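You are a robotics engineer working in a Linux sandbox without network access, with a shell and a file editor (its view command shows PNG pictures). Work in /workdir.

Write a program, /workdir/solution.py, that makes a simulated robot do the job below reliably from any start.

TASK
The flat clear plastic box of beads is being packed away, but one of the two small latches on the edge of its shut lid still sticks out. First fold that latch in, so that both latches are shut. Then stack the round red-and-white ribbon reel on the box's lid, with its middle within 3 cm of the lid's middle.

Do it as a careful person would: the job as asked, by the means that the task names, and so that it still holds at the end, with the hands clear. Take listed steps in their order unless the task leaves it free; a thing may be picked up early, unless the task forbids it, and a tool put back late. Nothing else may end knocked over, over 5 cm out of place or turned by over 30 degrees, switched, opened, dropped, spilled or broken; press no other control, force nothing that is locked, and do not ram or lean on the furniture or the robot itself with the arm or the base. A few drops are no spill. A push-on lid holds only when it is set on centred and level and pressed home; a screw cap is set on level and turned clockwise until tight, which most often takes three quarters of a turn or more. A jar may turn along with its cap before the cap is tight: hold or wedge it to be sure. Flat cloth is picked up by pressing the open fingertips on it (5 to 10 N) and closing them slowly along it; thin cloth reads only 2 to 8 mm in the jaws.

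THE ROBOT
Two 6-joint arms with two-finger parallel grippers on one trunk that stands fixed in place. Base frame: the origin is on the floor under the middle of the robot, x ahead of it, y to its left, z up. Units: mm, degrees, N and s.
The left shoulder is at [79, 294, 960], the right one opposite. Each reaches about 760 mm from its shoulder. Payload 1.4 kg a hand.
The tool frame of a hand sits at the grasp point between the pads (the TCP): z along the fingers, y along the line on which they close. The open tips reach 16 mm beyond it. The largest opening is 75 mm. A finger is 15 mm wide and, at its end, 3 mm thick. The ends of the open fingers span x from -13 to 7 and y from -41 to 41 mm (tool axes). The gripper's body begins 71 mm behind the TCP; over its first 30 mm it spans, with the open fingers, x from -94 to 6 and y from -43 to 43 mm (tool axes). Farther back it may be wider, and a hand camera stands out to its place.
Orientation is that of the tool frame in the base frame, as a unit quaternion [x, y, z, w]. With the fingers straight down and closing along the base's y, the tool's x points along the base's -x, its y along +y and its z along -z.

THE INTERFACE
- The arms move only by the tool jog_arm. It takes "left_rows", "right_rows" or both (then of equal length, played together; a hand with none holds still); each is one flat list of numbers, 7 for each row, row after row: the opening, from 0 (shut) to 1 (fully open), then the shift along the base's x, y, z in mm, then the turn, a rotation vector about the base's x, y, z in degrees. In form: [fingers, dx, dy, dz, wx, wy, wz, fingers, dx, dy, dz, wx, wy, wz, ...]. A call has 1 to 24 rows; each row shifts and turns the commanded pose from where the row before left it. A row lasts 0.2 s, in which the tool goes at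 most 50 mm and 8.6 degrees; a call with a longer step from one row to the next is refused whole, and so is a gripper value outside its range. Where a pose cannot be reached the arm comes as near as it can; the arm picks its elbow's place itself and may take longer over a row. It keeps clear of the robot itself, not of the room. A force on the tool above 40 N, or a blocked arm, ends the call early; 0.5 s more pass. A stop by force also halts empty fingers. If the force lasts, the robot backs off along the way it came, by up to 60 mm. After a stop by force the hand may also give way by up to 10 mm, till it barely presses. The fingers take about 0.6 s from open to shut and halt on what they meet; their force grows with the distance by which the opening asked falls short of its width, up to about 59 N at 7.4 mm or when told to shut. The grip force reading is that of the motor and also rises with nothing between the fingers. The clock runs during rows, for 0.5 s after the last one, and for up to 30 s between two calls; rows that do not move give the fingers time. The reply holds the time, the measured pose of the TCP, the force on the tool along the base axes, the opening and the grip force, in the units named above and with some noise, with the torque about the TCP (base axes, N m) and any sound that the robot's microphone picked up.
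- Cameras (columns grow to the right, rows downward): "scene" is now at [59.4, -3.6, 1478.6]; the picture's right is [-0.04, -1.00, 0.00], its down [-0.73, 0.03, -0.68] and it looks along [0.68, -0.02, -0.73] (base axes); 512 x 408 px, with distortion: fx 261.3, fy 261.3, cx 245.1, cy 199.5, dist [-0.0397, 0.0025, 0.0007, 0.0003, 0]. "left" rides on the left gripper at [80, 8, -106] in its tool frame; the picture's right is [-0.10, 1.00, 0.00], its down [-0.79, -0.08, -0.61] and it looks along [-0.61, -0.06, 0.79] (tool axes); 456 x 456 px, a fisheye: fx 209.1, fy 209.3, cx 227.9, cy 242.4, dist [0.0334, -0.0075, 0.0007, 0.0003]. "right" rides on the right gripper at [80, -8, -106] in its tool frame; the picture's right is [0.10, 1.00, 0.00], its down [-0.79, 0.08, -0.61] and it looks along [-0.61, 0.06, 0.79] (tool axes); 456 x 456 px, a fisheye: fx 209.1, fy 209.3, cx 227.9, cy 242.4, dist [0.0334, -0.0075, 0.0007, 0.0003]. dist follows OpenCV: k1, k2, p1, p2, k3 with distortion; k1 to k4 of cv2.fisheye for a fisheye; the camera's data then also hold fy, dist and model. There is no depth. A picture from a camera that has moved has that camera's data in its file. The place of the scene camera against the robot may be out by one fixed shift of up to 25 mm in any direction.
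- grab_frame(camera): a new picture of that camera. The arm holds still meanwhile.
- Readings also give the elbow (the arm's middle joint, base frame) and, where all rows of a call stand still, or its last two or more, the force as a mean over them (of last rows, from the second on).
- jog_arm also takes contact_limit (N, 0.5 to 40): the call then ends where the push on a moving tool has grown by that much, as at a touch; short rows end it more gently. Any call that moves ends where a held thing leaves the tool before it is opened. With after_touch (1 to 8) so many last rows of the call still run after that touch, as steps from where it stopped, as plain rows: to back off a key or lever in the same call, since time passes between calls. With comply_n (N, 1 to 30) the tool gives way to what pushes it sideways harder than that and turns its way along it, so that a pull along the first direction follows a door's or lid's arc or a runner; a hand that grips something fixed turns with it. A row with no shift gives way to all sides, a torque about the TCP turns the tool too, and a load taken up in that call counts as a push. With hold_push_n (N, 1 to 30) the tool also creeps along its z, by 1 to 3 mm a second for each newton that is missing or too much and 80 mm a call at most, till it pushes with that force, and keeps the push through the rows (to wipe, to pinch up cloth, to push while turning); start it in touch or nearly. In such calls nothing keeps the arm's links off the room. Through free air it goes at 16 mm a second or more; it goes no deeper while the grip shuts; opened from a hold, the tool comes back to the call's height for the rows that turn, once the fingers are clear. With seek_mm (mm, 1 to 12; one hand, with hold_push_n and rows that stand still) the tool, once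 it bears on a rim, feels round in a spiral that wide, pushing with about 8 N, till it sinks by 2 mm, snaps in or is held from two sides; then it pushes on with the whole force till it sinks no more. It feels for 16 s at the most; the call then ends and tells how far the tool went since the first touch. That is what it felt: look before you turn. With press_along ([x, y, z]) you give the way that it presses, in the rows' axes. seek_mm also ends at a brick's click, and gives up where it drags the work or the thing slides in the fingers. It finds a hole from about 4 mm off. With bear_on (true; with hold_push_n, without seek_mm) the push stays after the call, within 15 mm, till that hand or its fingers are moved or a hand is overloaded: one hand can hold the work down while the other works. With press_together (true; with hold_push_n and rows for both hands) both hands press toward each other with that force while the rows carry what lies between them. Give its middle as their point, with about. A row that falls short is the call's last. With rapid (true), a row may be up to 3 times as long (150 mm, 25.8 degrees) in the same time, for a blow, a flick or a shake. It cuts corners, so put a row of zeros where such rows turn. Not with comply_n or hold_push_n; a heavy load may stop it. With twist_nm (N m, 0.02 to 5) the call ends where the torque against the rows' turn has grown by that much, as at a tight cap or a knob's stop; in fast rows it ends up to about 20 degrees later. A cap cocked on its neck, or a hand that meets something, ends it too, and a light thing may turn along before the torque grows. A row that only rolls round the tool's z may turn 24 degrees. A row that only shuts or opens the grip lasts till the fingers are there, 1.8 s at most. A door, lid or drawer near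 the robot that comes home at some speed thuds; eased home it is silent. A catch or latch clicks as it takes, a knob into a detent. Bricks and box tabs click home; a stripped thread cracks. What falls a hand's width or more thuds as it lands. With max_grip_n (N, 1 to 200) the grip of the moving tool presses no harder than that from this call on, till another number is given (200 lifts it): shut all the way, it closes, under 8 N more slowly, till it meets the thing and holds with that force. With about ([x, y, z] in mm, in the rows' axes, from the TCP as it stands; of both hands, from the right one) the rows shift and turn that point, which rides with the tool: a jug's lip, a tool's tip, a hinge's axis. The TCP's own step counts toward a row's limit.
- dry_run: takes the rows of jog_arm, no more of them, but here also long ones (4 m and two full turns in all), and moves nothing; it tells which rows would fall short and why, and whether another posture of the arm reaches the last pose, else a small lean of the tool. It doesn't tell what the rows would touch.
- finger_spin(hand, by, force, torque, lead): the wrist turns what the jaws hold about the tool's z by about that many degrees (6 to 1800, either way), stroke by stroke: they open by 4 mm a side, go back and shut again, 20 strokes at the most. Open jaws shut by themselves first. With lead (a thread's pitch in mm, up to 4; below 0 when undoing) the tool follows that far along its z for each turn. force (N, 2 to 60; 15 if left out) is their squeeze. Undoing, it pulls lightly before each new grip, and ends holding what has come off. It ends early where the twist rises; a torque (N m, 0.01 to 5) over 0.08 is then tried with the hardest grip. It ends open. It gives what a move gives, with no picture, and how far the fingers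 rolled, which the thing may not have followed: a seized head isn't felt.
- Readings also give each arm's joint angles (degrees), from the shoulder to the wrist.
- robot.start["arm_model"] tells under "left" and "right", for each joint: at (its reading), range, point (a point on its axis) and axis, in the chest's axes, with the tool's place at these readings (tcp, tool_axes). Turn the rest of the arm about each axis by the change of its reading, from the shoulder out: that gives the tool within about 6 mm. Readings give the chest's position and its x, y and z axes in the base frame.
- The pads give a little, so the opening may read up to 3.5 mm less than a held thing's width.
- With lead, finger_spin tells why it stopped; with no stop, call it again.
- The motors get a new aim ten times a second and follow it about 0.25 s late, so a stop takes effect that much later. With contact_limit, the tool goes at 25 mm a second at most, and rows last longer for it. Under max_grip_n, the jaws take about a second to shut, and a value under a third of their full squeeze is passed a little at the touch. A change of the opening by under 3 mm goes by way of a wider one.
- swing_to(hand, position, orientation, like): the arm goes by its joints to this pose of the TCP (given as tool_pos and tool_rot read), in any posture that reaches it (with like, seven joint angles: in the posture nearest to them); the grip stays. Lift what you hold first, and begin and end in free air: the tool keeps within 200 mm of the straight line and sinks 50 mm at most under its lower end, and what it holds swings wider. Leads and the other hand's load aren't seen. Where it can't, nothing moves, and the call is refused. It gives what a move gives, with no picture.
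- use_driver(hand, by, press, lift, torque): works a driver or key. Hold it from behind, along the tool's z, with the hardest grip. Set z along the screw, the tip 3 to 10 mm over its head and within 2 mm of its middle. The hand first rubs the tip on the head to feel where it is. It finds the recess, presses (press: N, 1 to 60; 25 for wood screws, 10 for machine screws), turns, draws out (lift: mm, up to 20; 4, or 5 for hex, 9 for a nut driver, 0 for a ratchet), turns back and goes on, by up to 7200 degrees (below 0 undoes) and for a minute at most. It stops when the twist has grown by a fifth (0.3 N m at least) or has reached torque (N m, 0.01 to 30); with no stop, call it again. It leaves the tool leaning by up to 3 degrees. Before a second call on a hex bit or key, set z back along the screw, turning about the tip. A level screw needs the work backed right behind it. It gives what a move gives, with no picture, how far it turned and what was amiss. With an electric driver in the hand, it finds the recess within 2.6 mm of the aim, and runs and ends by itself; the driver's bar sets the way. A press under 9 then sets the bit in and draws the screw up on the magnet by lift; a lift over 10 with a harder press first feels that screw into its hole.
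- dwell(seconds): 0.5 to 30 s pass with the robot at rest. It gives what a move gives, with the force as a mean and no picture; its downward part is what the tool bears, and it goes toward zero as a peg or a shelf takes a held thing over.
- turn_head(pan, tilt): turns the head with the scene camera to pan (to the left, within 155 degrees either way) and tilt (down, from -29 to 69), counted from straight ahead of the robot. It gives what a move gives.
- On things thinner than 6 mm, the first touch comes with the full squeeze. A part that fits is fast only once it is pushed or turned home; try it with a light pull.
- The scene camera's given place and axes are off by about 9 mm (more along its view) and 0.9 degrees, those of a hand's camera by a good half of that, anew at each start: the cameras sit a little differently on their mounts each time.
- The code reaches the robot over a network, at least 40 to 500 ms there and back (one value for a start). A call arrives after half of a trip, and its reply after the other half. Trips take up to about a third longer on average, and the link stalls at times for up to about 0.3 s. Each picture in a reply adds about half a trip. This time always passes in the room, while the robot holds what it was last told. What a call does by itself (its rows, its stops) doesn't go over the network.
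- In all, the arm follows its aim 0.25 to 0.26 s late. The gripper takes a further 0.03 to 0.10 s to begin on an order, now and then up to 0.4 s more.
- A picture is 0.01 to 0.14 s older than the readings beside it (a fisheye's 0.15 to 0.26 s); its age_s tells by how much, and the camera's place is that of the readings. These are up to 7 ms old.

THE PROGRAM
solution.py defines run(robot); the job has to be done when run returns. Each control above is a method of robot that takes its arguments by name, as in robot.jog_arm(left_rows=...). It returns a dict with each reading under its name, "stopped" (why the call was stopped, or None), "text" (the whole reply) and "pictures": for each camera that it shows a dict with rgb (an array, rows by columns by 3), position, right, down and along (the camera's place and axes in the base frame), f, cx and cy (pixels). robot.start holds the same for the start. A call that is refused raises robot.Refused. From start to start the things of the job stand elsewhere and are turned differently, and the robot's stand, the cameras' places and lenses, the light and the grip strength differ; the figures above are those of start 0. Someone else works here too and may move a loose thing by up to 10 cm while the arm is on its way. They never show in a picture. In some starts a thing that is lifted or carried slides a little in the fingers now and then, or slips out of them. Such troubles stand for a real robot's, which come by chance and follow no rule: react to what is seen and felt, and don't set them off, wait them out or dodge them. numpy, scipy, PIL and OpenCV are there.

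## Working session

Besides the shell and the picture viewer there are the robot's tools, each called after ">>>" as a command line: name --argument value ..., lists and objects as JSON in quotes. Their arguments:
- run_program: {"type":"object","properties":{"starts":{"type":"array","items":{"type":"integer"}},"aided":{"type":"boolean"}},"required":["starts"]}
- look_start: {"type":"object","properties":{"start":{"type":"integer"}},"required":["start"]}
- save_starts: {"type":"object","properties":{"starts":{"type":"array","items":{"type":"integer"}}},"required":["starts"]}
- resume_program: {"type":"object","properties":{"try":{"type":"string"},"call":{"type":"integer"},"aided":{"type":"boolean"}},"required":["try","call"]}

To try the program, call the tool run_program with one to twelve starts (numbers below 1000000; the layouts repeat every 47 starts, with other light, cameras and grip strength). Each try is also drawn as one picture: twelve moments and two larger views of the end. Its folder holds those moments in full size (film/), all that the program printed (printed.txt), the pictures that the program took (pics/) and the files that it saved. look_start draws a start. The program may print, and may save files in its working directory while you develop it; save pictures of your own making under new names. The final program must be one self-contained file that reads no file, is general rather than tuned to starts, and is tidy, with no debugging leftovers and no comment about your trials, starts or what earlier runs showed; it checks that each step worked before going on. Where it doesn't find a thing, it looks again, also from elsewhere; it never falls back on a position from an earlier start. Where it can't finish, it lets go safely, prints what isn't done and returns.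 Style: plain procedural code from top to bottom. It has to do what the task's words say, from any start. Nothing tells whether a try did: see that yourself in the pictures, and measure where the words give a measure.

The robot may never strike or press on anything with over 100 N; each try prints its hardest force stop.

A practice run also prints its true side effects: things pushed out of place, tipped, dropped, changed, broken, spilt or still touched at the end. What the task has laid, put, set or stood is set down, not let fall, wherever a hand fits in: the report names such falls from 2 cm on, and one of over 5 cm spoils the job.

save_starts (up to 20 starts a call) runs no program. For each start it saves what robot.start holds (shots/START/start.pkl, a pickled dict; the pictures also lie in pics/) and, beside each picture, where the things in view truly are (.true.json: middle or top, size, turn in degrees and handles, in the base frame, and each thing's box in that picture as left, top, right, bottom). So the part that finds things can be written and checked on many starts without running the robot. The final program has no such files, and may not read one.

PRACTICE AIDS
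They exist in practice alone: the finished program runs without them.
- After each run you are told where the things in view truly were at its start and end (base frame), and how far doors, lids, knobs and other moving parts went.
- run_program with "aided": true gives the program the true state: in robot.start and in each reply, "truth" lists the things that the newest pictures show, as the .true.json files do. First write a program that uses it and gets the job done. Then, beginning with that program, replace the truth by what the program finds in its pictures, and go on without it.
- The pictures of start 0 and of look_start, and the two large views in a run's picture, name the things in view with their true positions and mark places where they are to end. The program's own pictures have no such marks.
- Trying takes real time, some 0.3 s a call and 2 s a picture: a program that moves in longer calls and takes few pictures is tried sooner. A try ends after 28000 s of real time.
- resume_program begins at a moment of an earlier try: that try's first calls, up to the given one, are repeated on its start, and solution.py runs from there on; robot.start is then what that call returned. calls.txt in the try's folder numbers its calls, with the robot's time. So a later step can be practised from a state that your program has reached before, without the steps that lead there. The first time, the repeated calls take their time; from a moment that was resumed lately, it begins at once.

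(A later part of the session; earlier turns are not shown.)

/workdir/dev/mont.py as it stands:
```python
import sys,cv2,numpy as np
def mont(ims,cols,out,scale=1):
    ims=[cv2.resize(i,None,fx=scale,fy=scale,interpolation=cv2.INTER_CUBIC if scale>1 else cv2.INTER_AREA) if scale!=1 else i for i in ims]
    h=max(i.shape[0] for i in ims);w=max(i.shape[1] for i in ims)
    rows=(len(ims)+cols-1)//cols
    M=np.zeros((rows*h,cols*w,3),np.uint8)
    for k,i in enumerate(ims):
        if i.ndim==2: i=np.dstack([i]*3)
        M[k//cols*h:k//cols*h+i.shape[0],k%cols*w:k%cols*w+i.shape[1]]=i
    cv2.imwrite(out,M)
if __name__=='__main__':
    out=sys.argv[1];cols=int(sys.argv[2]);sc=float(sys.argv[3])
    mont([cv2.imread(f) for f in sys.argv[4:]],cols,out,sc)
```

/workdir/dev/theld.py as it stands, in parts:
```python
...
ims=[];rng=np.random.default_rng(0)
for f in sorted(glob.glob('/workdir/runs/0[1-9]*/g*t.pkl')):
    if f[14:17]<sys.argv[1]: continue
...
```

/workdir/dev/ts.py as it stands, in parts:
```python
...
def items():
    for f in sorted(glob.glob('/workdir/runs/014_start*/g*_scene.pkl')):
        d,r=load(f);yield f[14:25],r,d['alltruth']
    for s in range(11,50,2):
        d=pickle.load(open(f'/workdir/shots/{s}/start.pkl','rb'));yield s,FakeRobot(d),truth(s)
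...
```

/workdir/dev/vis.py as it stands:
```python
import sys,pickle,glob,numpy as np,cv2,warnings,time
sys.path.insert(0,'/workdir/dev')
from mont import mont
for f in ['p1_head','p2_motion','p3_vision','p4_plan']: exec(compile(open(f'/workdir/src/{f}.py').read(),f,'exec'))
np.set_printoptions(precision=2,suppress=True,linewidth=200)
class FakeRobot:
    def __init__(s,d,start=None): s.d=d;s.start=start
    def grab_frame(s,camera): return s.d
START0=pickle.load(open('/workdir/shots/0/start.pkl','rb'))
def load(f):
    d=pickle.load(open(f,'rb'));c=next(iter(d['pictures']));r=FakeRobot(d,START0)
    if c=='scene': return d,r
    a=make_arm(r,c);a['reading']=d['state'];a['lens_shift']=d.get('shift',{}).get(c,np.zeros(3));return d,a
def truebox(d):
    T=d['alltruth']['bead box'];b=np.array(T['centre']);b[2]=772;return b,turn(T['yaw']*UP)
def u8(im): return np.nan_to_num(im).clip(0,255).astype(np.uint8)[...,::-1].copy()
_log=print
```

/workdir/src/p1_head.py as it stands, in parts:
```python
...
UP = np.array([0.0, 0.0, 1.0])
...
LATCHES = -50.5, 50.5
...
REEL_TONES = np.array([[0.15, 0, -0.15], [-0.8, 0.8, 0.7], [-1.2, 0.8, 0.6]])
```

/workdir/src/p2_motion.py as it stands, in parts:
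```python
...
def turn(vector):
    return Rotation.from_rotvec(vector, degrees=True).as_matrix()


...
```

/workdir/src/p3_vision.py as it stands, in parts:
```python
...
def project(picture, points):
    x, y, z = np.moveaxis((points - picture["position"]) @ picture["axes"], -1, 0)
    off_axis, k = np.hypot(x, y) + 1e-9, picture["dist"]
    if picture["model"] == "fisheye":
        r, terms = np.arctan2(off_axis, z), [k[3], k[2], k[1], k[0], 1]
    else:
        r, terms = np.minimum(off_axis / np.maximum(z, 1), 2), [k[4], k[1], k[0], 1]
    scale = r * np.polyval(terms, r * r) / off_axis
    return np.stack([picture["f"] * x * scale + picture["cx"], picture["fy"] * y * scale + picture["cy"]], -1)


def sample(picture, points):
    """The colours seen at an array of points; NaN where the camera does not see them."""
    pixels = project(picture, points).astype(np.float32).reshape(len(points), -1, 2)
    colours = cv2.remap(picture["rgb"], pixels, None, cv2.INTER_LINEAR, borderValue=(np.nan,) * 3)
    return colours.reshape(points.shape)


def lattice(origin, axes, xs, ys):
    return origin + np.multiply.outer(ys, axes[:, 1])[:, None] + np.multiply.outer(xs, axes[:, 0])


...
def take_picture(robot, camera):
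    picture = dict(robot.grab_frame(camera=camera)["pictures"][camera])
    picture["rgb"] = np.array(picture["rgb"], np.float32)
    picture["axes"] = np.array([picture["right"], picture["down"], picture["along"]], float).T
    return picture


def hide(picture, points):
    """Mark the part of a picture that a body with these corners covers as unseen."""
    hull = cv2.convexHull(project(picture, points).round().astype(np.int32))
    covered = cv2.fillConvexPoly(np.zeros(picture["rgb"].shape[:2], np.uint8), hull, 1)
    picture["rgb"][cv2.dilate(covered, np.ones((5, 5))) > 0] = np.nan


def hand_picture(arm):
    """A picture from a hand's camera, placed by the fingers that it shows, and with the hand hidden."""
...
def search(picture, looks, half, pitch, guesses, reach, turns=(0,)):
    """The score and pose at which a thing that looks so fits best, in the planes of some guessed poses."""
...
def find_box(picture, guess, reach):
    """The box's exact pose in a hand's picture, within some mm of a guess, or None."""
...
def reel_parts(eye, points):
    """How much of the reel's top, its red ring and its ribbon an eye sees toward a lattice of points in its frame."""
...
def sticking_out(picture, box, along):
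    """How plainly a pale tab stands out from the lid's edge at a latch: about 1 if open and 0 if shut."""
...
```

>>> run_program --starts '[161,187,157,166,170,172,173,174]' --aided true

```text
start 161: the program ran to its end; ended at 334 s after 152 calls; force stops 0; side effects: none; picture: runs/024_start161/film.png
truly, at the start (base frame, mm): ribbon reel middle [696.0, -204.0, 758.0], turned -99.0 degrees; bead box middle [728.0, -2.0, 760.0], turned 93.0 degrees
truly, at the end (base frame, mm): left bead box latch middle [666.0, -57.0, 767.0], turned to -0.0 degrees (shut 0.0, open 70.0); ribbon reel middle [719.0, -7.0, 781.0], turned -101.0 degrees; bead box middle [729.0, -2.0, 760.0], turned 94.0 degrees; winder crank middle [604.0, 695.0, 802.0], turned to 0.0 degrees (shut 0.0, open 360.0)
truly, parts that move: winder crank turns from 0 (shut) to 360 (open) degrees: 0 at the start, 0 to 0 on the way, 0 at the end; left bead box latch turns from 0 (shut) to 70 (open) degrees: 70 at the start, -0 to 70 on the way, -0 at the end; right bead box latch turns from 0 (shut) to 70 (open) degrees: -0 at the start, -0 to -0 on the way, -0 at the end; bead box lid turns from 0 (shut) to 184 (open) degrees: -0 at the start, -0 to -0 on the way, -0 at the end; glue pot switch turns from 12 (shut) to -12 (open) degrees: 12 at the start, 12 to 12 on the way, 12 at the end; felt flower turns from 0 (shut) to 55 (open) degrees: 0.2 at the start, 0.2 to 0.2 on the way, 0.2 at the end; felt flower turns from 0 (shut) to 55 (open) degrees: 0 at the start, 0 to 0 on the way, 0 at the end; felt flower turns from 0 (shut) to 55 (open) degrees: 0.2 at the start, 0.2 to 0.2 on the way, 0.2 at the end

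start 187: the program ran to its end; ended at 166 s after 72 calls; force stops 0; side effects: none; picture: runs/024_start187/film.png
truly, at the start (base frame, mm): ribbon reel middle [706.0, -174.0, 758.0], turned 145.0 degrees; bead box middle [736.0, 71.0, 760.0], turned 91.0 degrees; bead box lid middle [737.0, 71.0, 772.0], turned to -0.0 degrees (shut 0.0, open 184.0); index card middle [730.0, 300.0, 751.0], turned -85.0 degrees
truly, at the end (base frame, mm): left bead box latch middle [671.0, 20.0, 767.0], turned to -0.0 degrees (shut 0.0, open 70.0); ribbon reel middle [737.0, 70.0, 781.0], turned 166.0 degrees; bead box middle [737.0, 71.0, 760.0], turned 91.0 degrees; winder crank middle [604.0, 695.0, 802.0], turned to 0.0 degrees (shut 0.0, open 360.0)
truly, parts that move: bead box lid turns from 0 (shut) to 184 (open) degrees: -0 at the start, -0 to -0 on the way, -0 at the end; winder crank turns from 0 (shut) to 360 (open) degrees: 0 at the start, 0 to 0 on the way, 0 at the end; left bead box latch turns from 0 (shut) to 70 (open) degrees: 70 at the start, -0 to 70 on the way, -0 at the end; right bead box latch turns from 0 (shut) to 70 (open) degrees: -0 at the start, -0 to -0 on the way, -0 at the end; glue pot switch turns from 12 (shut) to -12 (open) degrees: 12 at the start, 12 to 12 on the way, 12 at the end; felt flower turns from 0 (shut) to 55 (open) degrees: 0.2 at the start, 0.2 to 0.2 on the way, 0.2 at the end; felt flower turns from 0 (shut) to 55 (open) degrees: 0 at the start, 0 to 0 on the way, 0 at the end; crackle bead turns from 0 (shut) to 55 (open) degrees: -0 at the start, -0 to -0 on the way, -0 at the end

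start 157: the program ran to its end; ended at 142 s after 70 calls; force stops 0; side effects: none; picture: runs/024_start157/film.png
truly, at the start (base frame, mm): ribbon reel middle [491.0, -138.0, 758.0], turned -2.0 degrees; bead box middle [686.0, 254.0, 760.0], turned -173.0 degrees; bead box lid middle [686.0, 255.0, 772.0], turned to -0.0 degrees (shut 0.0, open 184.0); index card middle [730.0, 400.0, 751.0], turned -85.0 degrees
truly, at the end (base frame, mm): left bead box latch middle [722.0, 179.0, 767.0], turned to -0.0 degrees (shut 0.0, open 70.0); ribbon reel middle [680.0, 250.0, 781.0], turned 41.0 degrees; bead box middle [673.0, 246.0, 760.0], turned 179.0 degrees; right bead box latch middle [621.0, 180.0, 767.0], turned to -0.0 degrees (shut 0.0, open 70.0); bead box lid middle [673.0, 246.0, 772.0], turned to -0.0 degrees (shut 0.0, open 184.0)
truly, parts that move: bead box lid turns from 0 (shut) to 184 (open) degrees: -0 at the start, -0 to -0 on the way, -0 at the end; left bead box latch turns from 0 (shut) to 70 (open) degrees: 70 at the start, -0 to 70 on the way, -0 at the end; right bead box latch turns from 0 (shut) to 70 (open) degrees: -0 at the start, -0 to -0 on the way, -0 at the end; glue pot switch turns from 12 (shut) to -12 (open) degrees: 12 at the start, 12 to 12 on the way, 12 at the end; felt flower turns from 0 (shut) to 55 (open) degrees: 0.2 at the start, 0.2 to 0.2 on the way, 0.2 at the end; felt flower turns from 0 (shut) to 55 (open) degrees: 0 at the start, 0 to 0 on the way, 0 at the end; felt flower turns from 0 (shut) to 55 (open) degrees: 0 at the start, 0 to 0 on the way, 0 at the end; winder spool turns from 0 (shut) to 360 (open) degrees: 0 at the start, 0 to 0 on the way, 0 at the end

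start 166: the program ran to its end; ended at 170 s after 70 calls; force stops 0; side effects: none; picture: runs/024_start166/film.png
truly, at the start (base frame, mm): ribbon reel middle [704.0, -291.0, 758.0], turned 67.0 degrees; bead box middle [569.0, 167.0, 760.0], turned -132.0 degrees; bead box lid middle [568.0, 168.0, 772.0], turned to -0.0 degrees (shut 0.0, open 184.0)
truly, at the end (base frame, mm): left bead box latch middle [657.0, 170.0, 767.0], turned to -0.0 degrees (shut 0.0, open 70.0); ribbon reel middle [581.0, 184.0, 781.0], turned 109.0 degrees; bead box middle [574.0, 175.0, 760.0], turned -131.0 degrees; bead box lid middle [573.0, 176.0, 772.0], turned to -0.0 degrees (shut 0.0, open 184.0)
truly, parts that move: bead box lid turns from 0 (shut) to 184 (open) degrees: -0 at the start, -0 to 0.1 on the way, -0 at the end; left bead box latch turns from 0 (shut) to 70 (open) degrees: 70 at the start, -0 to 70 on the way, -0 at the end; right bead box latch turns from 0 (shut) to 70 (open) degrees: -0 at the start, -0 to -0 on the way, -0 at the end; kitchen scale tare button slides from 0 (shut) to 2 (open) mm: -0 at the start, -0 to -0 on the way, -0 at the end; die press lever turns from 0 (shut) to 36 (open) degrees: -0 at the start, -0 to -0 on the way, -0 at the end; felt flower turns from 0 (shut) to 55 (open) degrees: 0 at the start, 0 to 0 on the way, 0 at the end

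start 170: the program ran to its end; ended at 349 s after 148 calls; force stops 1, the hardest at 40 N; side effects: none; picture: runs/024_start170/film.png
truly, at the start (base frame, mm): ribbon reel middle [723.0, -195.0, 758.0], turned -12.0 degrees; bead box middle [540.0, 165.0, 760.0], turned -132.0 degrees; bead box lid middle [539.0, 166.0, 772.0], turned to -0.0 degrees (shut 0.0, open 184.0)
truly, at the end (base frame, mm): left bead box latch middle [621.0, 159.0, 767.0], turned to -0.0 degrees (shut 0.0, open 70.0); ribbon reel middle [544.0, 175.0, 781.0], turned 25.0 degrees; bead box middle [539.0, 166.0, 760.0], turned -132.0 degrees; bead box lid middle [538.0, 167.0, 772.0], turned to -0.0 degrees (shut 0.0, open 184.0); elastic cord hank middle [622.0, 195.0, 755.0], turned -108.0 degrees
truly, parts that move: bead box lid turns from 0 (shut) to 184 (open) degrees: -0 at the start, -0 to -0 on the way, -0 at the end; left bead box latch turns from 0 (shut) to 70 (open) degrees: 70 at the start, 0 to 70 on the way, -0 at the end; right bead box latch turns from 0 (shut) to 70 (open) degrees: -0 at the start, -0 to -0 on the way, -0 at the end; kitchen scale tare button slides from 0 (shut) to 2 (open) mm: -0 at the start, -0 to -0 on the way, -0 at the end; felt flower turns from 0 (shut) to 55 (open) degrees: 0.2 at the start, 0.2 to 0.2 on the way, 0.2 at the end; felt flower turns from 0 (shut) to 55 (open) degrees: 0.2 at the start, 0.2 to 0.2 on the way, 0.2 at the end; felt flower turns from 0 (shut) to 55 (open) degrees: 0 at the start, 0 to 0 on the way, 0 at the end; glue pot switch turns from 12 (shut) to -12 (open) degrees: 12 at the start, 12 to 12 on the way, 12 at the end

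start 172: the program ran to its end; ended at 177 s after 100 calls; force stops 0; side effects: none; picture: runs/024_start172/film.png
truly, at the start (base frame, mm): left bead box latch middle [444.0, 103.0, 772.0], turned to 70.0 degrees (shut 0.0, open 70.0); ribbon reel middle [687.0, -22.0, 758.0], turned 57.0 degrees; bead box middle [476.0, 183.0, 760.0], turned 122.0 degrees; right bead box latch middle [393.0, 190.0, 767.0], turned to -0.0 degrees (shut 0.0, open 70.0); bead box lid middle [476.0, 183.0, 772.0], turned to -0.0 degrees (shut 0.0, open 184.0)
truly, at the end (base frame, mm): left bead box latch middle [450.0, 112.0, 767.0], turned to -0.0 degrees (shut 0.0, open 70.0); ribbon reel middle [484.0, 181.0, 781.0], turned 81.0 degrees; bead box middle [484.0, 188.0, 760.0], turned 119.0 degrees; right bead box latch middle [402.0, 201.0, 767.0], turned to -0.0 degrees (shut 0.0, open 70.0); bead box lid middle [485.0, 188.0, 772.0], turned to -0.0 degrees (shut 0.0, open 184.0); elastic cord hank middle [485.0, 100.0, 755.0], turned 143.0 degrees
truly, parts that move: left bead box latch turns from 0 (shut) to 70 (open) degrees: 70 at the start, -0 to 70 on the way, -0 at the end; right bead box latch turns from 0 (shut) to 70 (open) degrees: -0 at the start, -0 to -0 on the way, -0 at the end; bead box lid turns from 0 (shut) to 184 (open) degrees: -0 at the start, -0 to 0.2 on the way, -0 at the end

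start 173: the program ran to its end; ended at 189 s after 80 calls; force stops 0; side effects: none; picture: runs/024_start173/film.png
truly, at the start (base frame, mm): ribbon reel middle [609.0, -97.0, 758.0], turned 76.0 degrees; bead box middle [620.0, 154.0, 760.0], turned -170.0 degrees; bead box lid middle [620.0, 155.0, 772.0], turned to -0.0 degrees (shut 0.0, open 184.0); index card middle [680.0, 350.0, 751.0], turned -85.0 degrees
truly, at the end (base frame, mm): ribbon reel middle [610.0, 158.0, 781.0], turned 98.0 degrees; bead box middle [609.0, 154.0, 760.0], turned -173.0 degrees; tailor's chalk middle [661.0, -368.0, 753.0], turned -70.0 degrees; index card middle [680.0, 350.0, 751.0], turned -85.0 degrees; bead box lid middle [609.0, 155.0, 772.0], turned to -0.0 degrees (shut 0.0, open 184.0)
truly, parts that move: bead box lid turns from 0 (shut) to 184 (open) degrees: -0 at the start, -0 to -0 on the way, -0 at the end; right bead box latch turns from 0 (shut) to 70 (open) degrees: -0 at the start, -0 to -0 on the way, -0 at the end; glue pot switch turns from 12 (shut) to -12 (open) degrees: 12 at the start, 12 to 12 on the way, 12 at the end; felt flower turns from 0 (shut) to 55 (open) degrees: 0.2 at the start, 0.2 to 0.2 on the way, 0.2 at the end; left bead box latch turns from 0 (shut) to 70 (open) degrees: 70 at the start, -0 to 70 on the way, -0 at the end; felt flower turns from 0 (shut) to 55 (open) degrees: 0.2 at the start, 0.2 to 0.2 on the way, 0.2 at the end; felt flower turns from 0 (shut) to 55 (open) degrees: 0 at the start, 0 to 0 on the way, 0 at the end; crackle bead turns from 0 (shut) to 55 (open) degrees: -0 at the start, -0 to -0 on the way, -0 at the end

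start 174: the program ran to its end; ended at 82 s after 46 calls; force stops 0; side effects: none; picture: runs/024_start174/film.png
truly, at the start (base frame, mm): ribbon reel middle [547.0, -218.0, 758.0], turned -137.0 degrees; bead box middle [709.0, -33.0, 760.0], turned 40.0 degrees; bead box lid middle [710.0, -34.0, 772.0], turned to -0.0 degrees (shut 0.0, open 184.0)
truly, at the end (base frame, mm): left bead box latch middle [628.0, -14.0, 767.0], turned to 0.0 degrees (shut 0.0, open 70.0); ribbon reel middle [715.0, -33.0, 781.0], turned -123.0 degrees; bead box middle [709.0, -33.0, 760.0], turned 40.0 degrees; winder crank middle [604.0, 695.0, 802.0], turned to 0.0 degrees (shut 0.0, open 360.0)
truly, parts that move: bead box lid turns from 0 (shut) to 184 (open) degrees: -0 at the start, -0 to -0 on the way, -0 at the end; winder crank turns from 0 (shut) to 360 (open) degrees: 0 at the start, 0 to 0 on the way, 0 at the end; left bead box latch turns from 0 (shut) to 70 (open) degrees: 70 at the start, 0 to 70 on the way, 0 at the end; right bead box latch turns from 0 (shut) to 70 (open) degrees: -0 at the start, -0 to -0 on the way, -0 at the end; felt flower turns from 0 (shut) to 55 (open) degrees: 0.2 at the start, 0.2 to 0.2 on the way, 0.2 at the end
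```

```bash
cd /workdir; dev/lg.sh runs/024_*
```

```text
024_start157 lens0.63 lens0.73 S(.76,.69) L[1. 0.2] PUSH-87 Al oh-7 S(.74,.72) Al oh-4 click@-1,2,-14/2 S(.74,.68) L[ 0.2 -0.3] D(-7-49j) -19 PUSH-62 Al oh-4 S(.74,.71) S(.74,.71) L[0.1 0.2] ST c7l c5/42 grip70.8 down1 S(.54,.67) ON(-6,-0) 
024_start161 lens0.74 lens0.61 S(.69,.74) L[1. 0.1] Ar oh-14 click@-2,7,-13/5 S(.71,.73) L[-0.1 0.1] ST c62r c60/48 r(.73,.43) S(.71,.73) ST c63r c60/48 r(.72,.42) S(.71,.73) ST c69r c60/48 r(.73,.41) S(.71,.73) ST c71r c60/48 r(.74,.41) S(.71,.73) ST c72r c60/48 r(.73,.42) S(.71,.73) ST c74r c60/48 r(.74,.41) S(.71,.73) ST c80r c60/48 r(.74,.40) S(.71,.73) ST c81r c60/48 r(.74,.39) S(.71,.73) ST cinfl DRAG(-52,30) S(.72,.73) ST c72r c60/48 grip70.4 down3 S(.53,.65) ON(13,6) 
024_start166 lens0.43 lens0.49 S(.62,.73) L[1. 0.4] PUSH-87 Ar oh-5 S(.60,.58) Al oh-5 click@0,4,-12/5 S(.60,.57) L[-0.  0.3] D(-20+45j) -23 PUSH-87 Al oh-5 S(.60,.73) S(.60,.74) L[0.5 0.1] ST c16r c18/48 grip70.4 down6 S(.59,.70) ON(-9,-6) 
024_start170 lens0.68 lens0.32 S(.62,.66) L[1. 0.2] PUSH-62 Al oh-3 S(.62,.65) PUSH-27 Al oh16 S(.62,.63) Ar oh-4 click@-1,6,-9/5 S(.63,.63) L[-0.2 0.1] D(-4-40j) -18 PUSH-42 Al oh-4 S(.63,.69) D(16-18j) -12 PUSH-42 Al oh21 S(.63,.65) S(.62,.65) L[0.1 0.4] ST c21r c16/52 grip70.8 <87 stopped in row 10 (right hand):the held thing left the tool; the commanded pose is now the> S(.61,.66) ST cinfl DRAG(-52,-30) S(.61,.65) ST cinfl DRAG(-52,-30) <110 stopped in row 3 (right hand):the force on the tool passed its limit at 40 N (the readings> S(.62,.65) ST cinfl DRAG(-52,-30) S(.64,.64) ST c15r c12/52 grip70.5 down3 S(.55,.59) ON(-4,-7) 
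024_start172 lens0.72 lens0.74 S(.64,.56) L[ 1. -0.1] Al oh-4 click@1,5,-11/5 S(.62,.55) L[-0.1 0.6] Al oh-4 S(.63,.56) L[-0.  0.7] Al oh-3 S(.62,.57) L[0.2 0.6] ST cinfl DRAG(-52,-30) S(.67,.57) ST c10r c8/44 grip70.8 NOBOX down-4 S(.68,.53) ON(5,11) 
024_start173 lens0.68 lens0.68 S(.70,.76) L[1. 0.2] PUSH-62 Al oh-9 S(.70,.76) Ar oh-9 click@0,7,-12/5 S(.70,.76) L[0.3 0.2] D(-3-32j) -15 PUSH-42 Al oh9 S(.70,.73) S(.70,.74) L[0.2 0.1] ST cinfl DRAG(-52,30) S(.68,.73) ST c7l c6/42 grip70.9 down1 S(.60,.68) ON(-2,-1) 
024_start174 lens0.50 lens0.67 S(.62,.67) L[1. 0.3] Ar oh-8 click@-1,6,-12/5 S(.61,.67) L[0.2 0.3] ST c24r c24/44 grip70.6 down3 S(.48,.58) ON(-2,-4) 
024_start187 lens0.67 lens0.73 S(.66,.75) L[ 1. -0.] Al oh-13 click@0,4,-14/2 S(.65,.77) L[-0.1 -0. ] ST cinfl DRAG(-85,85) S(.67,.77) ST cinfl DRAG(-87,23) S(.69,.77) ST c48l c35/49 grip70.5 b.59,0.87 down4 S(.48,.69) ON(5,3) 
```

```bash
cd /workdir; sed -n '/^8[0-9] /,/^12[0-9] /p' runs/024_start170/dev.log | sed 's/stack_reel>//' | cut -c1-260 | head -70; ls runs/024_start161/g*right.pkl | head -12; ls runs/024_start172/g*t.pkl
```

```text
80 191.7 r carry_reel>grip_reel>move_exactly [699.3, -197.1, 810.7] F [3.0, 0.6, 1.4] o 75.1 0.0 | -0.0 [539.0, 166.0, 760.0] -132.0 [723.0, -195.0, 758.0] 0
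81 GRAB right carry_reel>grip_reel>hand_picture
  reel score 0.73 rest 0.16 [ 725.  -193.9  782.5] [-4.3 -1.4] [-3.7  0.5  1.5]
82 194.6 r carry_reel>grip_reel>move_exactly [698.2, -197.8, 785.2] F [-1.7, -0.6, 2.8] o 75.1 0.1 | -0.0 [539.0, 166.0, 760.0] -132.0 [723.0, -195.0, 758.0] 0
83 196.3 r carry_reel>grip_reel>move_exactly [719.5, -195.0, 784.9] F [-10.8, -1.0, 1.6] o 75.1 0.0 | -0.0 [539.0, 166.0, 760.0] -132.0 [723.0, -194.0, 758.0] 0
84 197.9 r carry_reel>grip_reel>set_grip [719.8, -195.1, 785.2] F [0.6, 0.2, 1.9] o 70.8 21.3 | -0.0 [539.0, 166.0, 760.0] -132.0 [723.0, -193.0, 758.0] 0
85 199.8 r carry_reel>move_exactly [716.7, -195.2, 822.1] F [1.9, -0.1, -4.8] o 70.8 20.8 | -0.0 [539.0, 166.0, 760.0] -132.0 [720.0, -194.0, 792.0] 1
86 200.9 r carry_reel>move_exactly [719.6, -196.2, 829.5] F [-1.8, 0.0, -1.7] o 70.8 20.7 | -0.0 [539.0, 166.0, 760.0] -132.0 [723.0, -194.0, 801.0] 1
87 203.7 r carry_reel [681.4, -44.9, 834.2] F [-9.4, -3.5, 0.3] o 43.5 0.0 stopped in row 10 (right hand):the held thing left the tool; the commanded pose is now the measured one | -0.0 [539.0, 166.0, 760.0] -132.0 [710.0, -131.0, 758.0] 0
88 205.7 r carry_reel>let_go>set_grip [682.7, -47.3, 833.8] F [3.8, 1.2, 1.1] o 74.6 0.1 | -0.0 [539.0, 166.0, 760.0] -132.0 [710.0, -131.0, 758.0] 0
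89 208.2 r carry_reel>let_go [670.1, -53.2, 874.3] F [-1.6, -0.8, -1.5] o 74.6 0.0 | -0.0 [539.0, 166.0, 760.0] -132.0 [710.0, -131.0, 758.0] 0
90 212.9 r survey>park>travel [301.9, -414.2, 959.6] F [3.3, -0.5, 0.7] o 74.6 0.1 | -0.0 [539.0, 166.0, 760.0] -132.0 [710.0, -131.0, 758.0] 0
91 GRAB scene survey
SURVEY reel 0.61 box 0.66 [ 700. -126.  766.] [532. 162. 773.] -130
STACK False [-168.  288.    0.]
  carry inf left [10. 10.] [ 0. -0. -0.]
DRAG [-52. -30.   0.] [-23.2  -6.3   0. ] 37.468351348475295 right [  3.3  42.9 -90.3]
92 220.3 r slide_reel>drag>reach_out>travel [670.5, -137.2, 842.3] F [4.0, 0.5, -0.3] o 0.0 19.8 | -0.0 [539.0, 166.0, 760.0] -132.0 [710.0, -131.0, 758.0] 0
93 221.4 r slide_reel>drag>reach_out>travel [668.7, -137.6, 838.8] F [-6.0, -1.8, -1.8] o 0.0 19.2 | -0.0 [539.0, 166.0, 760.0] -132.0 [710.0, -131.0, 758.0] 0
94 GRAB right slide_reel>drag>hand_picture
  reel score 0.79 rest 0.02 [ 724.4 -119.6  785.1] [-4.2 -2.5] [-5.3  2.1  6.4]
95 224.0 r slide_reel>drag [674.6, -136.0, 833.8] F [-11.9, -2.7, -0.3] o 0.0 19.1 | -0.0 [539.0, 166.0, 760.0] -132.0 [710.0, -131.0, 758.0] 0
96 GRAB right slide_reel>drag>hand_picture
  reel score 0.81 rest 0.01 [ 723.7 -119.7  783.9] [-4.  -2.5] [ 0.5 -1.1  0.1]
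97 227.0 r slide_reel>drag [682.1, -134.1, 794.7] F [-12.2, -2.7, -0.4] o 0.0 19.5 | -0.0 [539.0, 166.0, 760.0] -132.0 [710.0, -131.0, 758.0] 0
98 231.1 r slide_reel>drag [637.6, -163.9, 778.2] F [10.4, 2.7, -1.9] o 0.0 18.7 | -0.0 [539.0, 166.0, 760.0] -132.0 [717.0, -129.0, 758.0] 0
99 232.8 r slide_reel>drag [642.2, -157.1, 777.8] F [-7.2, -1.8, 0.3] o 0.0 19.2 | -0.0 [539.0, 166.0, 760.0] -132.0 [717.0, -129.0, 758.0] 0
  missed [ 1.3  0.1 21.4]
100 234.5 r slide_reel>drag [644.2, -158.7, 805.7] F [-3.6, -1.4, -1.9] o 0.0 19.3 | -0.0 [539.0, 166.0, 760.0] -132.0 [717.0, -129.0, 758.0] 0
101 235.8 r survey>park>travel [645.1, -160.4, 847.8] F [-5.3, -0.7, -2.3] o 0.0 19.4 | -0.0 [539.0, 166.0, 760.0] -132.0 [717.0, -129.0, 758.0] 0
102 239.9 r survey>park>travel [303.4, -413.2, 961.5] F [3.0, -0.8, 0.6] o 0.0 19.1 | -0.0 [539.0, 166.0, 760.0] -132.0 [717.0, -129.0, 758.0] 0
103 GRAB scene survey
SURVEY reel 0.61 box 0.65 [ 706. -126.  766.] [532. 162. 773.] -130
STACK False [-174.  288.    0.]
  carry inf left [10. 10.] [ 0. -0. -0.]
DRAG [-52. -30.   0.] [-23.2  -6.2   0. ] 40.460649699055196 right [ -4.3 -44.9 -89.3]
104 247.1 r slide_reel>drag>reach_out>travel [646.4, -230.9, 870.4] F [2.7, -0.1, 0.8] o 0.0 19.3 | -0.0 [539.0, 166.0, 760.0] -132.0 [717.0, -129.0, 758.0] 0
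105 249.8 r slide_reel>drag>reach_out>travel [674.2, -138.5, 850.7] F [-8.8, -3.3, 0.8] o 0.0 19.6 | -0.0 [539.0, 166.0, 760.0] -132.0 [717.0, -129.0, 758.0] 0
106 GRAB right slide_reel>drag>hand_picture
  reel score 0.71 rest 0.05 [ 730.4 -115.3  783.4] [-4.  -2.1] [-2.8 -3.2  6.2]
107 252.8 r slide_reel>drag [676.5, -134.9, 833.0] F [-14.4, -4.9, -0.1] o 0.0 19.0 | -0.0 [539.0, 166.0, 760.0] -132.0 [717.0, -129.0, 758.0] 0
108 GRAB right slide_reel>drag>hand_picture
  reel score 0.75 rest 0.05 [ 730.  -116.   784.1] [-4.2 -2.1] [-0.4 -0.7  0.6]
109 255.8 r slide_reel>drag [682.1, -132.8, 796.7] F [-2.3, -1.1, 0.8] o 0.0 18.6 | -0.0 [539.0, 166.0, 760.0] -132.0 [717.0, -129.0, 758.0] 0
110 257.1 r slide_reel>drag [679.3, -134.6, 778.4] F [6.3, 1.9, 1.4] o 0.0 0.1 stops so far:1, the hardest at 40 N stopped in row 3 (right hand):the force on the tool passed its limit at 40 N (the readings are from after the stop); the | -0.0 [539.0, 166.0, 76
  missed [-30.1 -18.8  21. ]
111 258.8 r slide_reel>drag [674.1, -137.3, 803.1] F [-2.2, -0.7, -2.7] o 0.0 0.0 stops so far:1, the hardest at 40 N | -0.0 [539.0, 166.0, 760.0] -132.0 [718.0, -129.0, 758.0] 0
112 260.2 r survey>park>travel [665.6, -140.8, 848.1] F [3.6, 1.5, -1.0] o 0.0 0.0 stops so far:1, the hardest at 40 N | -0.0 [539.0, 166.0, 760.0] -132.0 [718.0, -129.0, 758.0] 0
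113 265.9 r survey>park>travel [379.6, -408.9, 936.5] F [6.0, -2.6, 0.9] o 0.0 0.0 stops so far:1, the hardest at 40 N | -0.0 [539.0, 166.0, 760.0] -132.0 [718.0, -129.0, 758.0] 0
114 268.2 r survey>park>travel [297.6, -411.4, 958.7] F [3.7, -0.9, 1.2] o 0.0 0.0 stops so far:1, the hardest at 40 N | -0.0 [539.0, 166.0, 760.0] -132.0 [718.0, -129.0, 758.0] 0
115 GRAB scene survey
SURVEY reel 0.62 box 0.65 [ 709. -126.  766.] [532. 162. 773.] -130
STACK False [-177.  288.    0.]
  carry inf left [10. 10.] [ 0. -0. -0.]
DRAG [-52. -30.   0.] [-11.6  -3.1   0. ] 51.47617818143935 right [  5.7  50.2 -86.3]
116 275.6 r slide_reel>drag>reach_out>travel [686.6, -131.3, 850.3] F [-10.1, -2.3, 0.2] o 0.0 0.2 stops so far:1, the hardest at 40 N | -0.0 [539.0, 166.0, 760.0] -132.0 [718.0, -129.0, 758.0] 0
117 276.7 r slide_reel>drag>reach_out>travel [686.6, -131.2, 850.4] F [-8.6, -2.5, -0.2] o 0.0 0.0 stops so far:1, the hardest at 40 N | -0.0 [539.0, 166.0, 760.0] -132.0 [718.0, -129.0, 758.0] 0
118 GRAB right slide_reel>drag>hand_picture
  reel score 0.76 rest 0.02 [ 724.2 -119.7  782.7] [-4.2 -2.2] [-5.5  3.   8.3]
119 279.6 r slide_reel>drag [688.0, -125.9, 829.1] F [-14.2, -4.2, 0.0] o 0.0 0.0 stops so far:1, the hardest at 40 N | -0.0 [539.0, 166.0, 760.0] -132.0 [718.0, -129.0, 758.0] 0
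120 GRAB right slide_reel>drag>hand_picture
runs/024_start161/g004_right.pkl
runs/024_start161/g013_right.pkl
runs/024_start161/g015_right.pkl
runs/024_start161/g032_right.pkl
runs/024_start161/g034_right.pkl
runs/024_start161/g036_right.pkl
runs/024_start161/g043_right.pkl
runs/024_start161/g045_right.pkl
runs/024_start161/g047_right.pkl
runs/024_start161/g054_right.pkl
runs/024_start161/g056_right.pkl
runs/024_start161/g058_right.pkl
runs/024_start172/g002_left.pkl
runs/024_start172/g004_right.pkl
runs/024_start172/g008_left.pkl
runs/024_start172/g011_left.pkl
runs/024_start172/g013_left.pkl
runs/024_start172/g023_left.pkl
runs/024_start172/g026_left.pkl
runs/024_start172/g028_left.pkl
runs/024_start172/g042_left.pkl
runs/024_start172/g045_left.pkl
runs/024_start172/g047_left.pkl
runs/024_start172/g063_left.pkl
runs/024_start172/g067_right.pkl
runs/024_start172/g069_right.pkl
runs/024_start172/g079_right.pkl
runs/024_start172/g082_right.pkl
runs/024_start172/g085_right.pkl
runs/024_start172/g094_right.pkl
```

```bash
cd /workdir; python3 dev/cam.py /tmp/m.png 3 2 100,130,360,330 runs/024_start161/g034_right.pkl runs/024_start161/g036_right.pkl runs/024_start172/g094_right.pkl runs/024_start172/g008_left.pkl runs/024_start172/g023_left.pkl runs/024_start172/g042_left.pkl; grep -h 'latch -\?5' runs/024_start172/dev.log runs/024_start166/dev.log; grep 'reel score' runs/024_start161/dev.log | head -4
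```

```text
  latch -50 root 0.381 end 0.560
  latch 50 root 0.435 end -0.049
  latch -50 root 0.379 end -0.031
  latch 50 root 0.294 end 0.182
  latch -50 root 0.391 end -0.006
  latch 50 root 0.273 end 0.178
  latch -50 root 0.392 end 0.089
  latch 50 root 0.303 end 0.174
  latch -50 root 0.128 end 0.185
  latch 50 root 0.170 end 0.064
  latch -50 root 0.306 end -0.013
  latch 50 root 0.310 end 0.099
  latch -50 root 0.107 end 0.055
  latch 50 root 0.185 end 0.019
  reel score 0.72 rest 0.06 [ 698.1 -205.   769.6] [-0.8  1.6] [ 0.6 -0.5  0. ]
  reel score 0.73 rest 0.43 [ 723.8 -195.   759.9] [-1.3 -2.1] [-14.6   1.6   8. ]
  reel score 0.70 rest 0.08 [ 698.3 -205.2  769.4] [-0.9  1.7] [ 0.2 -0.7 -1.5]
  reel score 0.72 rest 0.42 [ 721.8 -195.6  761. ] [-1.1 -1.9] [-16.6   1.3   9.3]
```

View /tmp/m.png

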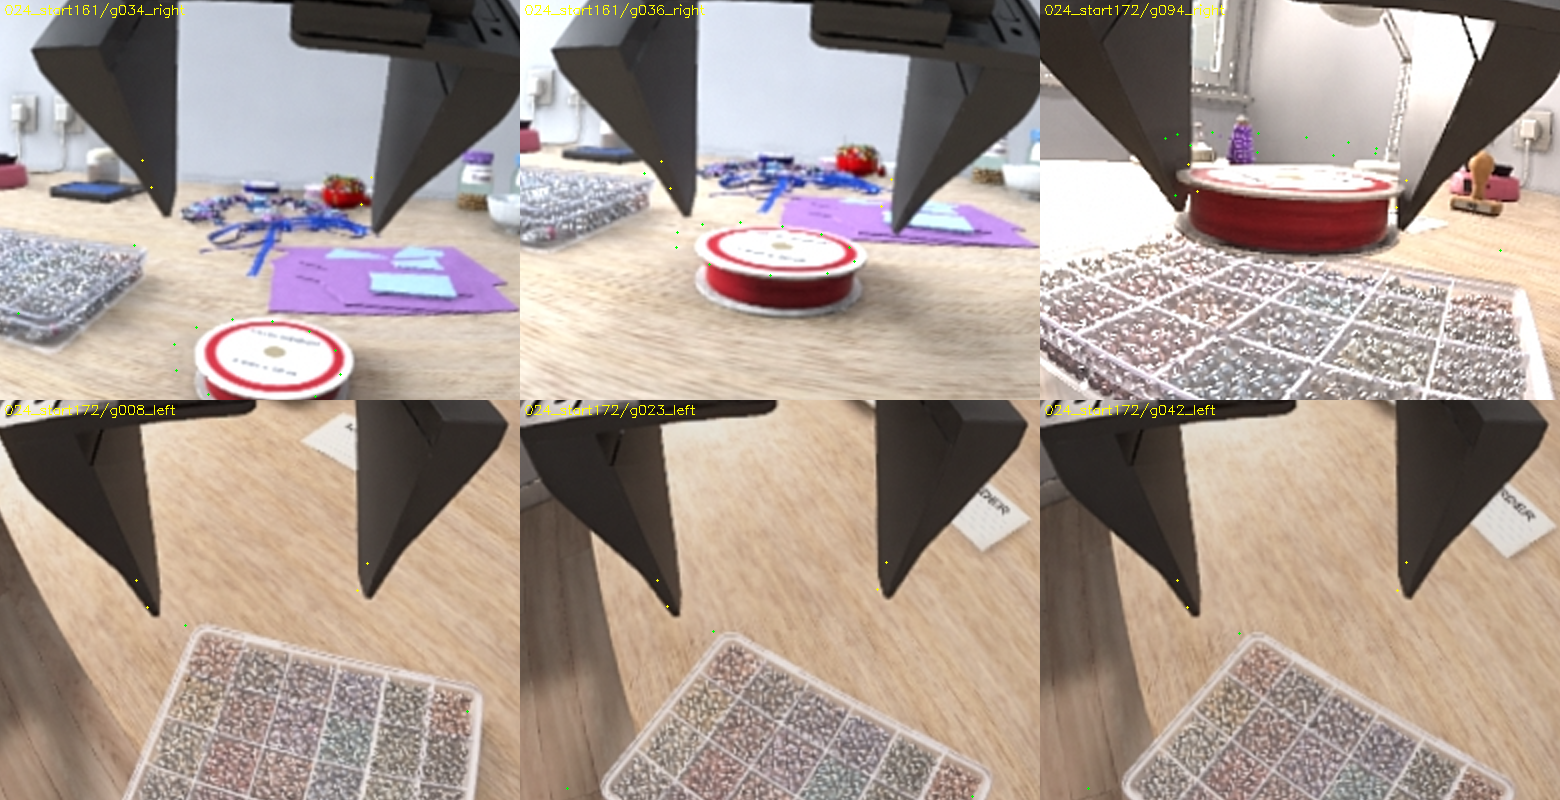

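```bash
cd /workdir/dev; cat > tlatch.py <<'E'
import vis,os
from vis import *
vis._log=lambda *a:L.append(a)
C=pickle.load(open('latch.pkl','rb')) if os.path.exists('latch.pkl') else {}
for f in sorted(glob.glob('/workdir/runs/0[1-9]*/g*t.pkl')):
    if f[14:17]<'014' or f in C: continue
    d,a=load(f);L=[];C[f]=None
    if 'inspect' not in d['who'] or 'bead box' not in d['alltruth']: continue
    a['clarity']=.7;p=hand_picture(a);b=find_box(p,truebox(d),54)
    if b is None: print(f,'none');continue
    im=sample(p,lattice(b[0]-3*b[1][:,2],b[1],np.arange(-100,100,.5),np.arange(50,95,.5)))
    C[f]=dict(im=im,box=b,shift=a['lens_shift'],eye=(p['position']-b[0])@b[1],now=d['alltruth'].get('left bead box latch',{}).get('now'),v=[sticking_out(p,b,x) for x in LATCHES])
pickle.dump(C,open('latch.pkl','wb'))
R=[(f,c) for f,c in C.items() if c]
print(len(R),sorted(round(float(c['v'][0]),2) for f,c in R if c['now'] is None or c['now']>30)[:6])
R.sort(key=lambda r:-max(r[1]['v'][1],r[1]['v'][0] if r[1]['now'] is not None and r[1]['now']<5 else 0))
ims=[]
for f,c in R[:16]:
    im=u8(c['im']);im=cv2.resize(im,None,fx=1.9,fy=1.9);cv2.putText(im,'%s %s %s %s'%(f[14:-4],np.round(c['v'],2),c['now'],c['eye'].round()),(4,160),0,.5,(0,0,200),1);ims.append(im)
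mont(ims[:12],2,'/tmp/m.png')
E
python3 tlatch.py
```

```text
63 [1.0, 1.0, 1.0, 1.0, 1.0, 1.0]
```

View /tmp/m.png

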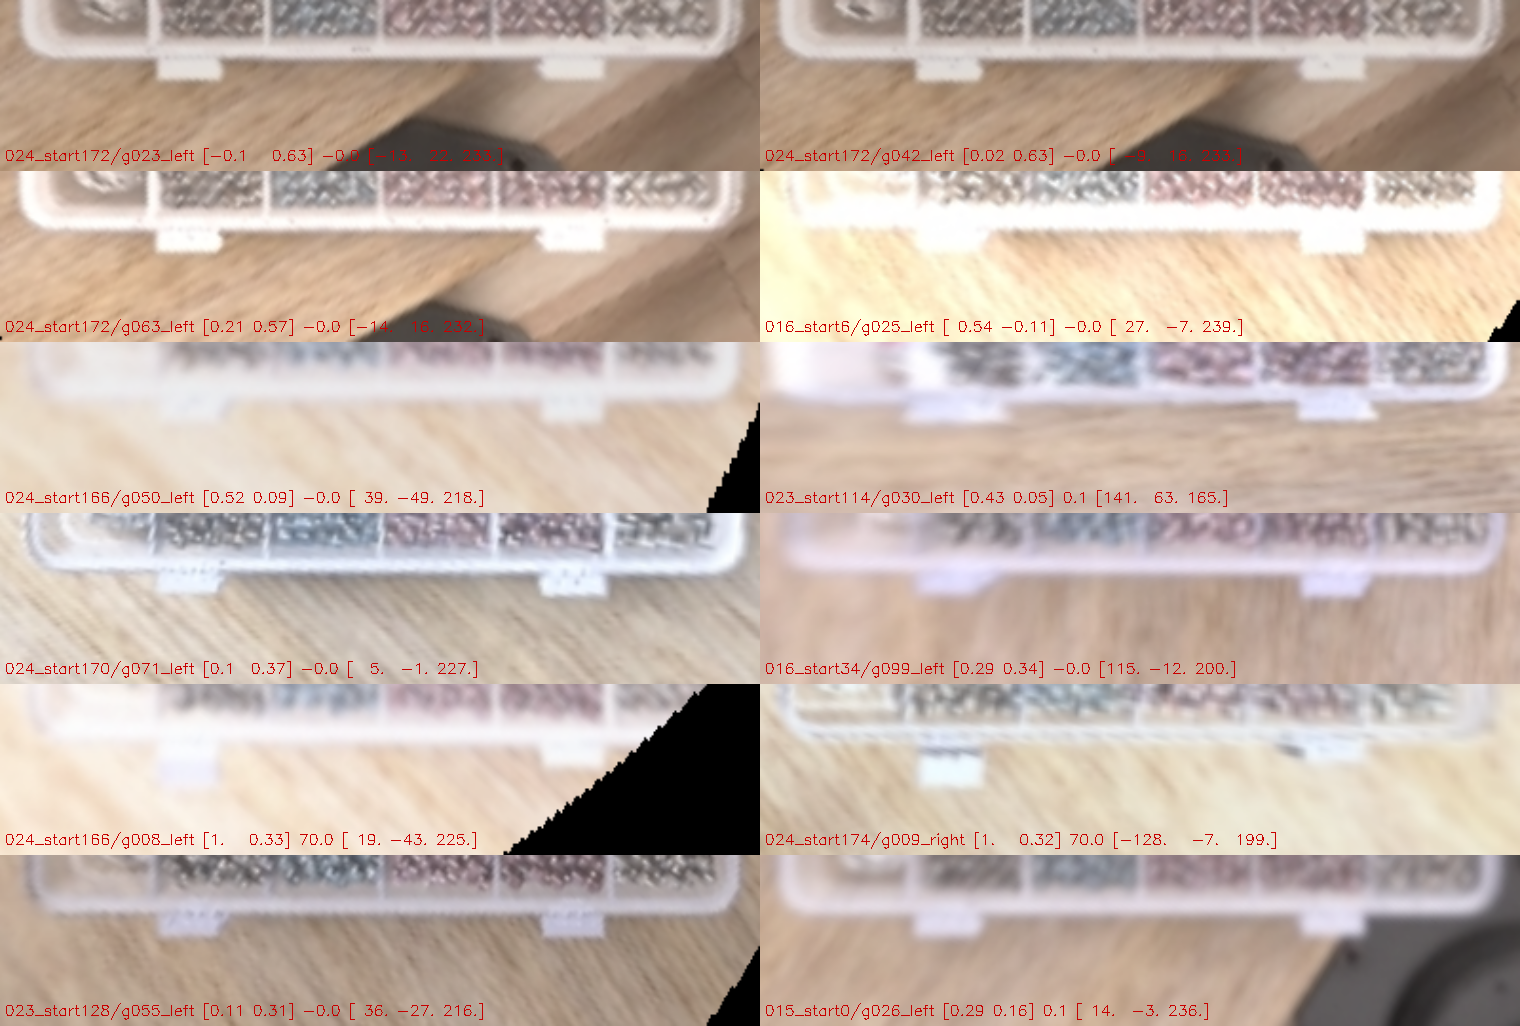

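```bash
cd /workdir/dev; cat > t.py <<'E'
from vis import *
C=pickle.load(open('latch.pkl','rb'))
def val(im,along,s0,s1):
    L=np.log(im+12);P=1.5*L[...,2]-L[...,0]
    def pale(x,y): return P[int((y-50)*2):int((y-50)*2)+7,int((x+100-4)*2):int((x+100+4)*2)+1].mean()
    c=lambda y:pale(along,y)-np.fmax(pale(along-16,y),pale(along+16,y))
    r,e=c(64.5+s0),c(64.5+s1);return e/max(r,.03)
for s0,s1 in (.5,7),(1,8),(1.5,8),(2,8),(1.5,8.5),(1.5,9):
    op=[val(c['im'],-50.5,s0,s1) for c in C.values() if c and c['v'][0]>.9]
    sh=[val(c['im'],-50.5,s0,s1) for c in C.values() if c and c['v'][0]<.9]+[val(c['im'],50.5,s0,s1) for c in C.values() if c]
    print(s0,s1,len(op),np.sort(op)[:5],np.median(op),len(sh),np.sort(sh)[-6:])
E
python3 t.py
python3 - <<'E'
import glob,re
# disturbances: reel jumps
for d in sorted(glob.glob('/workdir/runs/0[12]*')):
    try: L=open(d+'/dev.log').read().split('\n')
    except: continue
    prev=None
    for l in L:
        m=re.search(r'\[([-\d., ]+)\] (\S+)$',l)
        if not m or '|' not in l: continue
        c=eval(m[1]);t=eval(re.search(r'\[([-\d., ]+)\]',l)[1])
        if prev and t[2]>c[2]+45 and pt[2]>c[2]+45 and abs(c[0]-prev[0])+abs(c[1]-prev[1])>10 and c[2]<760: print(d[14:],l.split()[0],prev,c)
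        prev=c;pt=t
E
```

```text
0.5 7 27 [0.99 1.01 1.1  1.11 1.16] 1.3266674 99 [0.4  0.5  0.51 0.55 0.62 0.62]
1 8 27 [0.9  0.95 0.97 0.99 1.  ] 1.1872562 99 [0.26 0.37 0.37 0.52 0.53 0.53]
1.5 8 27 [0.83 0.9  0.93 0.93 0.95] 1.109042 99 [0.25 0.34 0.35 0.48 0.5  0.51]
2 8 27 [0.78 0.88 0.9  0.92 0.92] 1.0463579 99 [0.25 0.33 0.34 0.46 0.47 0.5 ]
1.5 8.5 27 [0.86 0.86 0.9  0.91 0.92] 1.0706241 99 [0.25 0.31 0.33 0.44 0.45 0.53]
1.5 9 27 [0.83 0.85 0.87 0.87 0.88] 1.0185044 99 [0.25 0.28 0.3  0.4  0.41 0.48]
014_start8 11 (673.0, -75.0, 758.0) (674.0, -11.0, 758.0)
014_start9 21 (591.0, -95.0, 758.0) (618.0, -118.0, 758.0)
016_start1 26 (726.0, 4.0, 758.0) (723.0, -63.0, 758.0)
016_start34 193 (658.0, -268.0, 758.0) (642.0, -267.0, 758.0)
023_start114 71 (696.0, -204.0, 758.0) (683.0, -194.0, 758.0)
023_start115 29 (702.0, -118.0, 758.0) (702.0, -100.0, 758.0)
023_start115 31 (702.0, -100.0, 758.0) (703.0, -44.0, 758.0)
023_start128 89 (658.0, -268.0, 758.0) (573.0, -275.0, 758.0)
024_start161 125 (696.0, -204.0, 758.0) (685.0, -191.0, 758.0)
024_start170 87 (723.0, -194.0, 801.0) (710.0, -131.0, 758.0)
```

```bash
cd /workdir/dev; cat > t.py <<'E'
from vis import *
ims=[]
for f in sorted(glob.glob('/workdir/runs/0[12]*/g*scene.pkl')):
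    if f[14:17]<'015': continue
    d,r=load(f);T=d['alltruth']
    if 'ribbon reel' not in T or T['ribbon reel']['centre'][2]<775: continue
    p=take_picture(r,'scene');c=np.array(T['ribbon reel']['centre'])
    sr,reel=search(p,reel_looks,48,3,[(np.array([400,0,766.]),np.eye(3))],520);out=[sr]
    for tn,bl in ((REEL_TONES,1.6),(REEL_TONES+[[.2,0,.15],[0,0,0],[.2,0,.15]],1),(REEL_TONES+[[.2,0,.15],[0,0,0],[.2,0,.15]],1.6),(REEL_TONES+[[.1,0,.07],[0,0,0],[.1,0,.07]],1.3)):
        lk=lambda e,q:cv2.GaussianBlur(reel_parts(e,q)@tn,(0,0),bl)
        out.append(search(p,lk,48,3,[reel],10)[0])
    q=dict(p,rgb=p['rgb'].copy());hide(q,reel[0]+turn(np.outer(np.arange(0,360,20),UP))[:,0]*55-5*UP)
    o,op=search(q,reel_looks,48,3,[(np.array([400,0,766.]),np.eye(3))],520);o2,_=search(q,lk,48,3,[(np.array([400,0,766.]),np.eye(3))],520)
    print(f[14:-10],c[:2],np.array(out),'other %.2f %.2f'%(o,o2),op[0][:2])
    ims.append(u8(sample(p,lattice(reel[0],np.eye(3),np.arange(-70,70,.7),np.arange(-70,70,.7)))))
mont(ims[-16:],8,'/tmp/m.png')
E
python3 t.py
```

```text
015_start0/g067 [539. 129.] [0.61 0.64 0.78 0.77 0.75] other 0.20 0.20 [499. 114.]
015_start7/g053 [564. 124.] [0.64 0.68 0.8  0.79 0.78] other 0.34 0.33 [ 694. -357.]
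015_start7/g064 [564. 149.] [0.63 0.68 0.81 0.8  0.78] other 0.34 0.33 [ 694. -357.]
016_start34/g220 [628. 114.] [0.58 0.65 0.79 0.8  0.76] other 0.34 0.33 [ 679. -381.]
016_start6/g050 [484. 120.] [0.57 0.55 0.69 0.65 0.66] other 0.34 0.33 [ 637. -342.]
016_start8/g141 [566. 179.] [0.54 0.68 0.76 0.79 0.76] other 0.32 0.32 [ 703. -363.]
020_start1/g055 [543. 155.] [0.57 0.63 0.72 0.73 0.71] other 0.37 0.36 [ 751. -312.]
020_start13/g044 [729. 100.] [0.54 0.67 0.78 0.81 0.76] other 0.35 0.34 [ 676. -384.]
020_start4/g039 [658. 165.] [0.57 0.68 0.79 0.8  0.77] other 0.34 0.32 [ 745. -309.]
023_start113/g056 [537.  54.] [0.62 0.61 0.74 0.71 0.71] other 0.36 0.36 [ 694. -357.]
023_start115/g065 [604. 187.] [0.56 0.72 0.79 0.83 0.79] other 0.34 0.34 [ 697. -312.]
023_start124/g087 [620. 176.] [0.57 0.67 0.81 0.83 0.78] other 0.35 0.34 [ 712. -324.]
023_start128/g126 [651. 119.] [0.62 0.67 0.79 0.78 0.77] other 0.33 0.33 [ 703. -408.]
023_start137/g116 [693. 112.] [0.52 0.71 0.7  0.71 0.73] other 0.36 0.36 [ 739. -339.]
023_start140/g081 [724.  74.] [0.57 0.69 0.77 0.78 0.76] other 0.36 0.35 [ 700. -417.]
023_start99/g057 [548. 236.] [0.56 0.68 0.74 0.72 0.74] other 0.33 0.32 [ 730. -300.]
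024_start157/g070 [680. 250.] [0.53 0.72 0.83 0.83 0.8 ] other 0.33 0.32 [ 688. -291.]
024_start161/g152 [719.  -7.] [0.54 0.7  0.82 0.8  0.79] other 0.32 0.31 [ 685. -393.]
024_start166/g070 [581. 184.] [0.59 0.69 0.75 0.77 0.75] other 0.34 0.33 [ 700. -390.]
024_start170/g148 [544. 175.] [0.55 0.6  0.75 0.77 0.72] other 0.34 0.33 [ 745. -366.]
024_start172/g100 [484. 181.] [0.66 0.67 0.79 0.75 0.77] other 0.34 0.34 [ 661. -363.]
024_start173/g080 [610. 158.] [0.62 0.65 0.82 0.79 0.77] other 0.34 0.33 [ 631. -369.]
024_start174/g046 [715. -33.] [0.48 0.69 0.71 0.71 0.73] other 0.38 0.36 [ 685. -402.]
024_start187/g072 [737.  70.] [0.49 0.72 0.78 0.83 0.78] other 0.35 0.35 [ 679. -402.]
```

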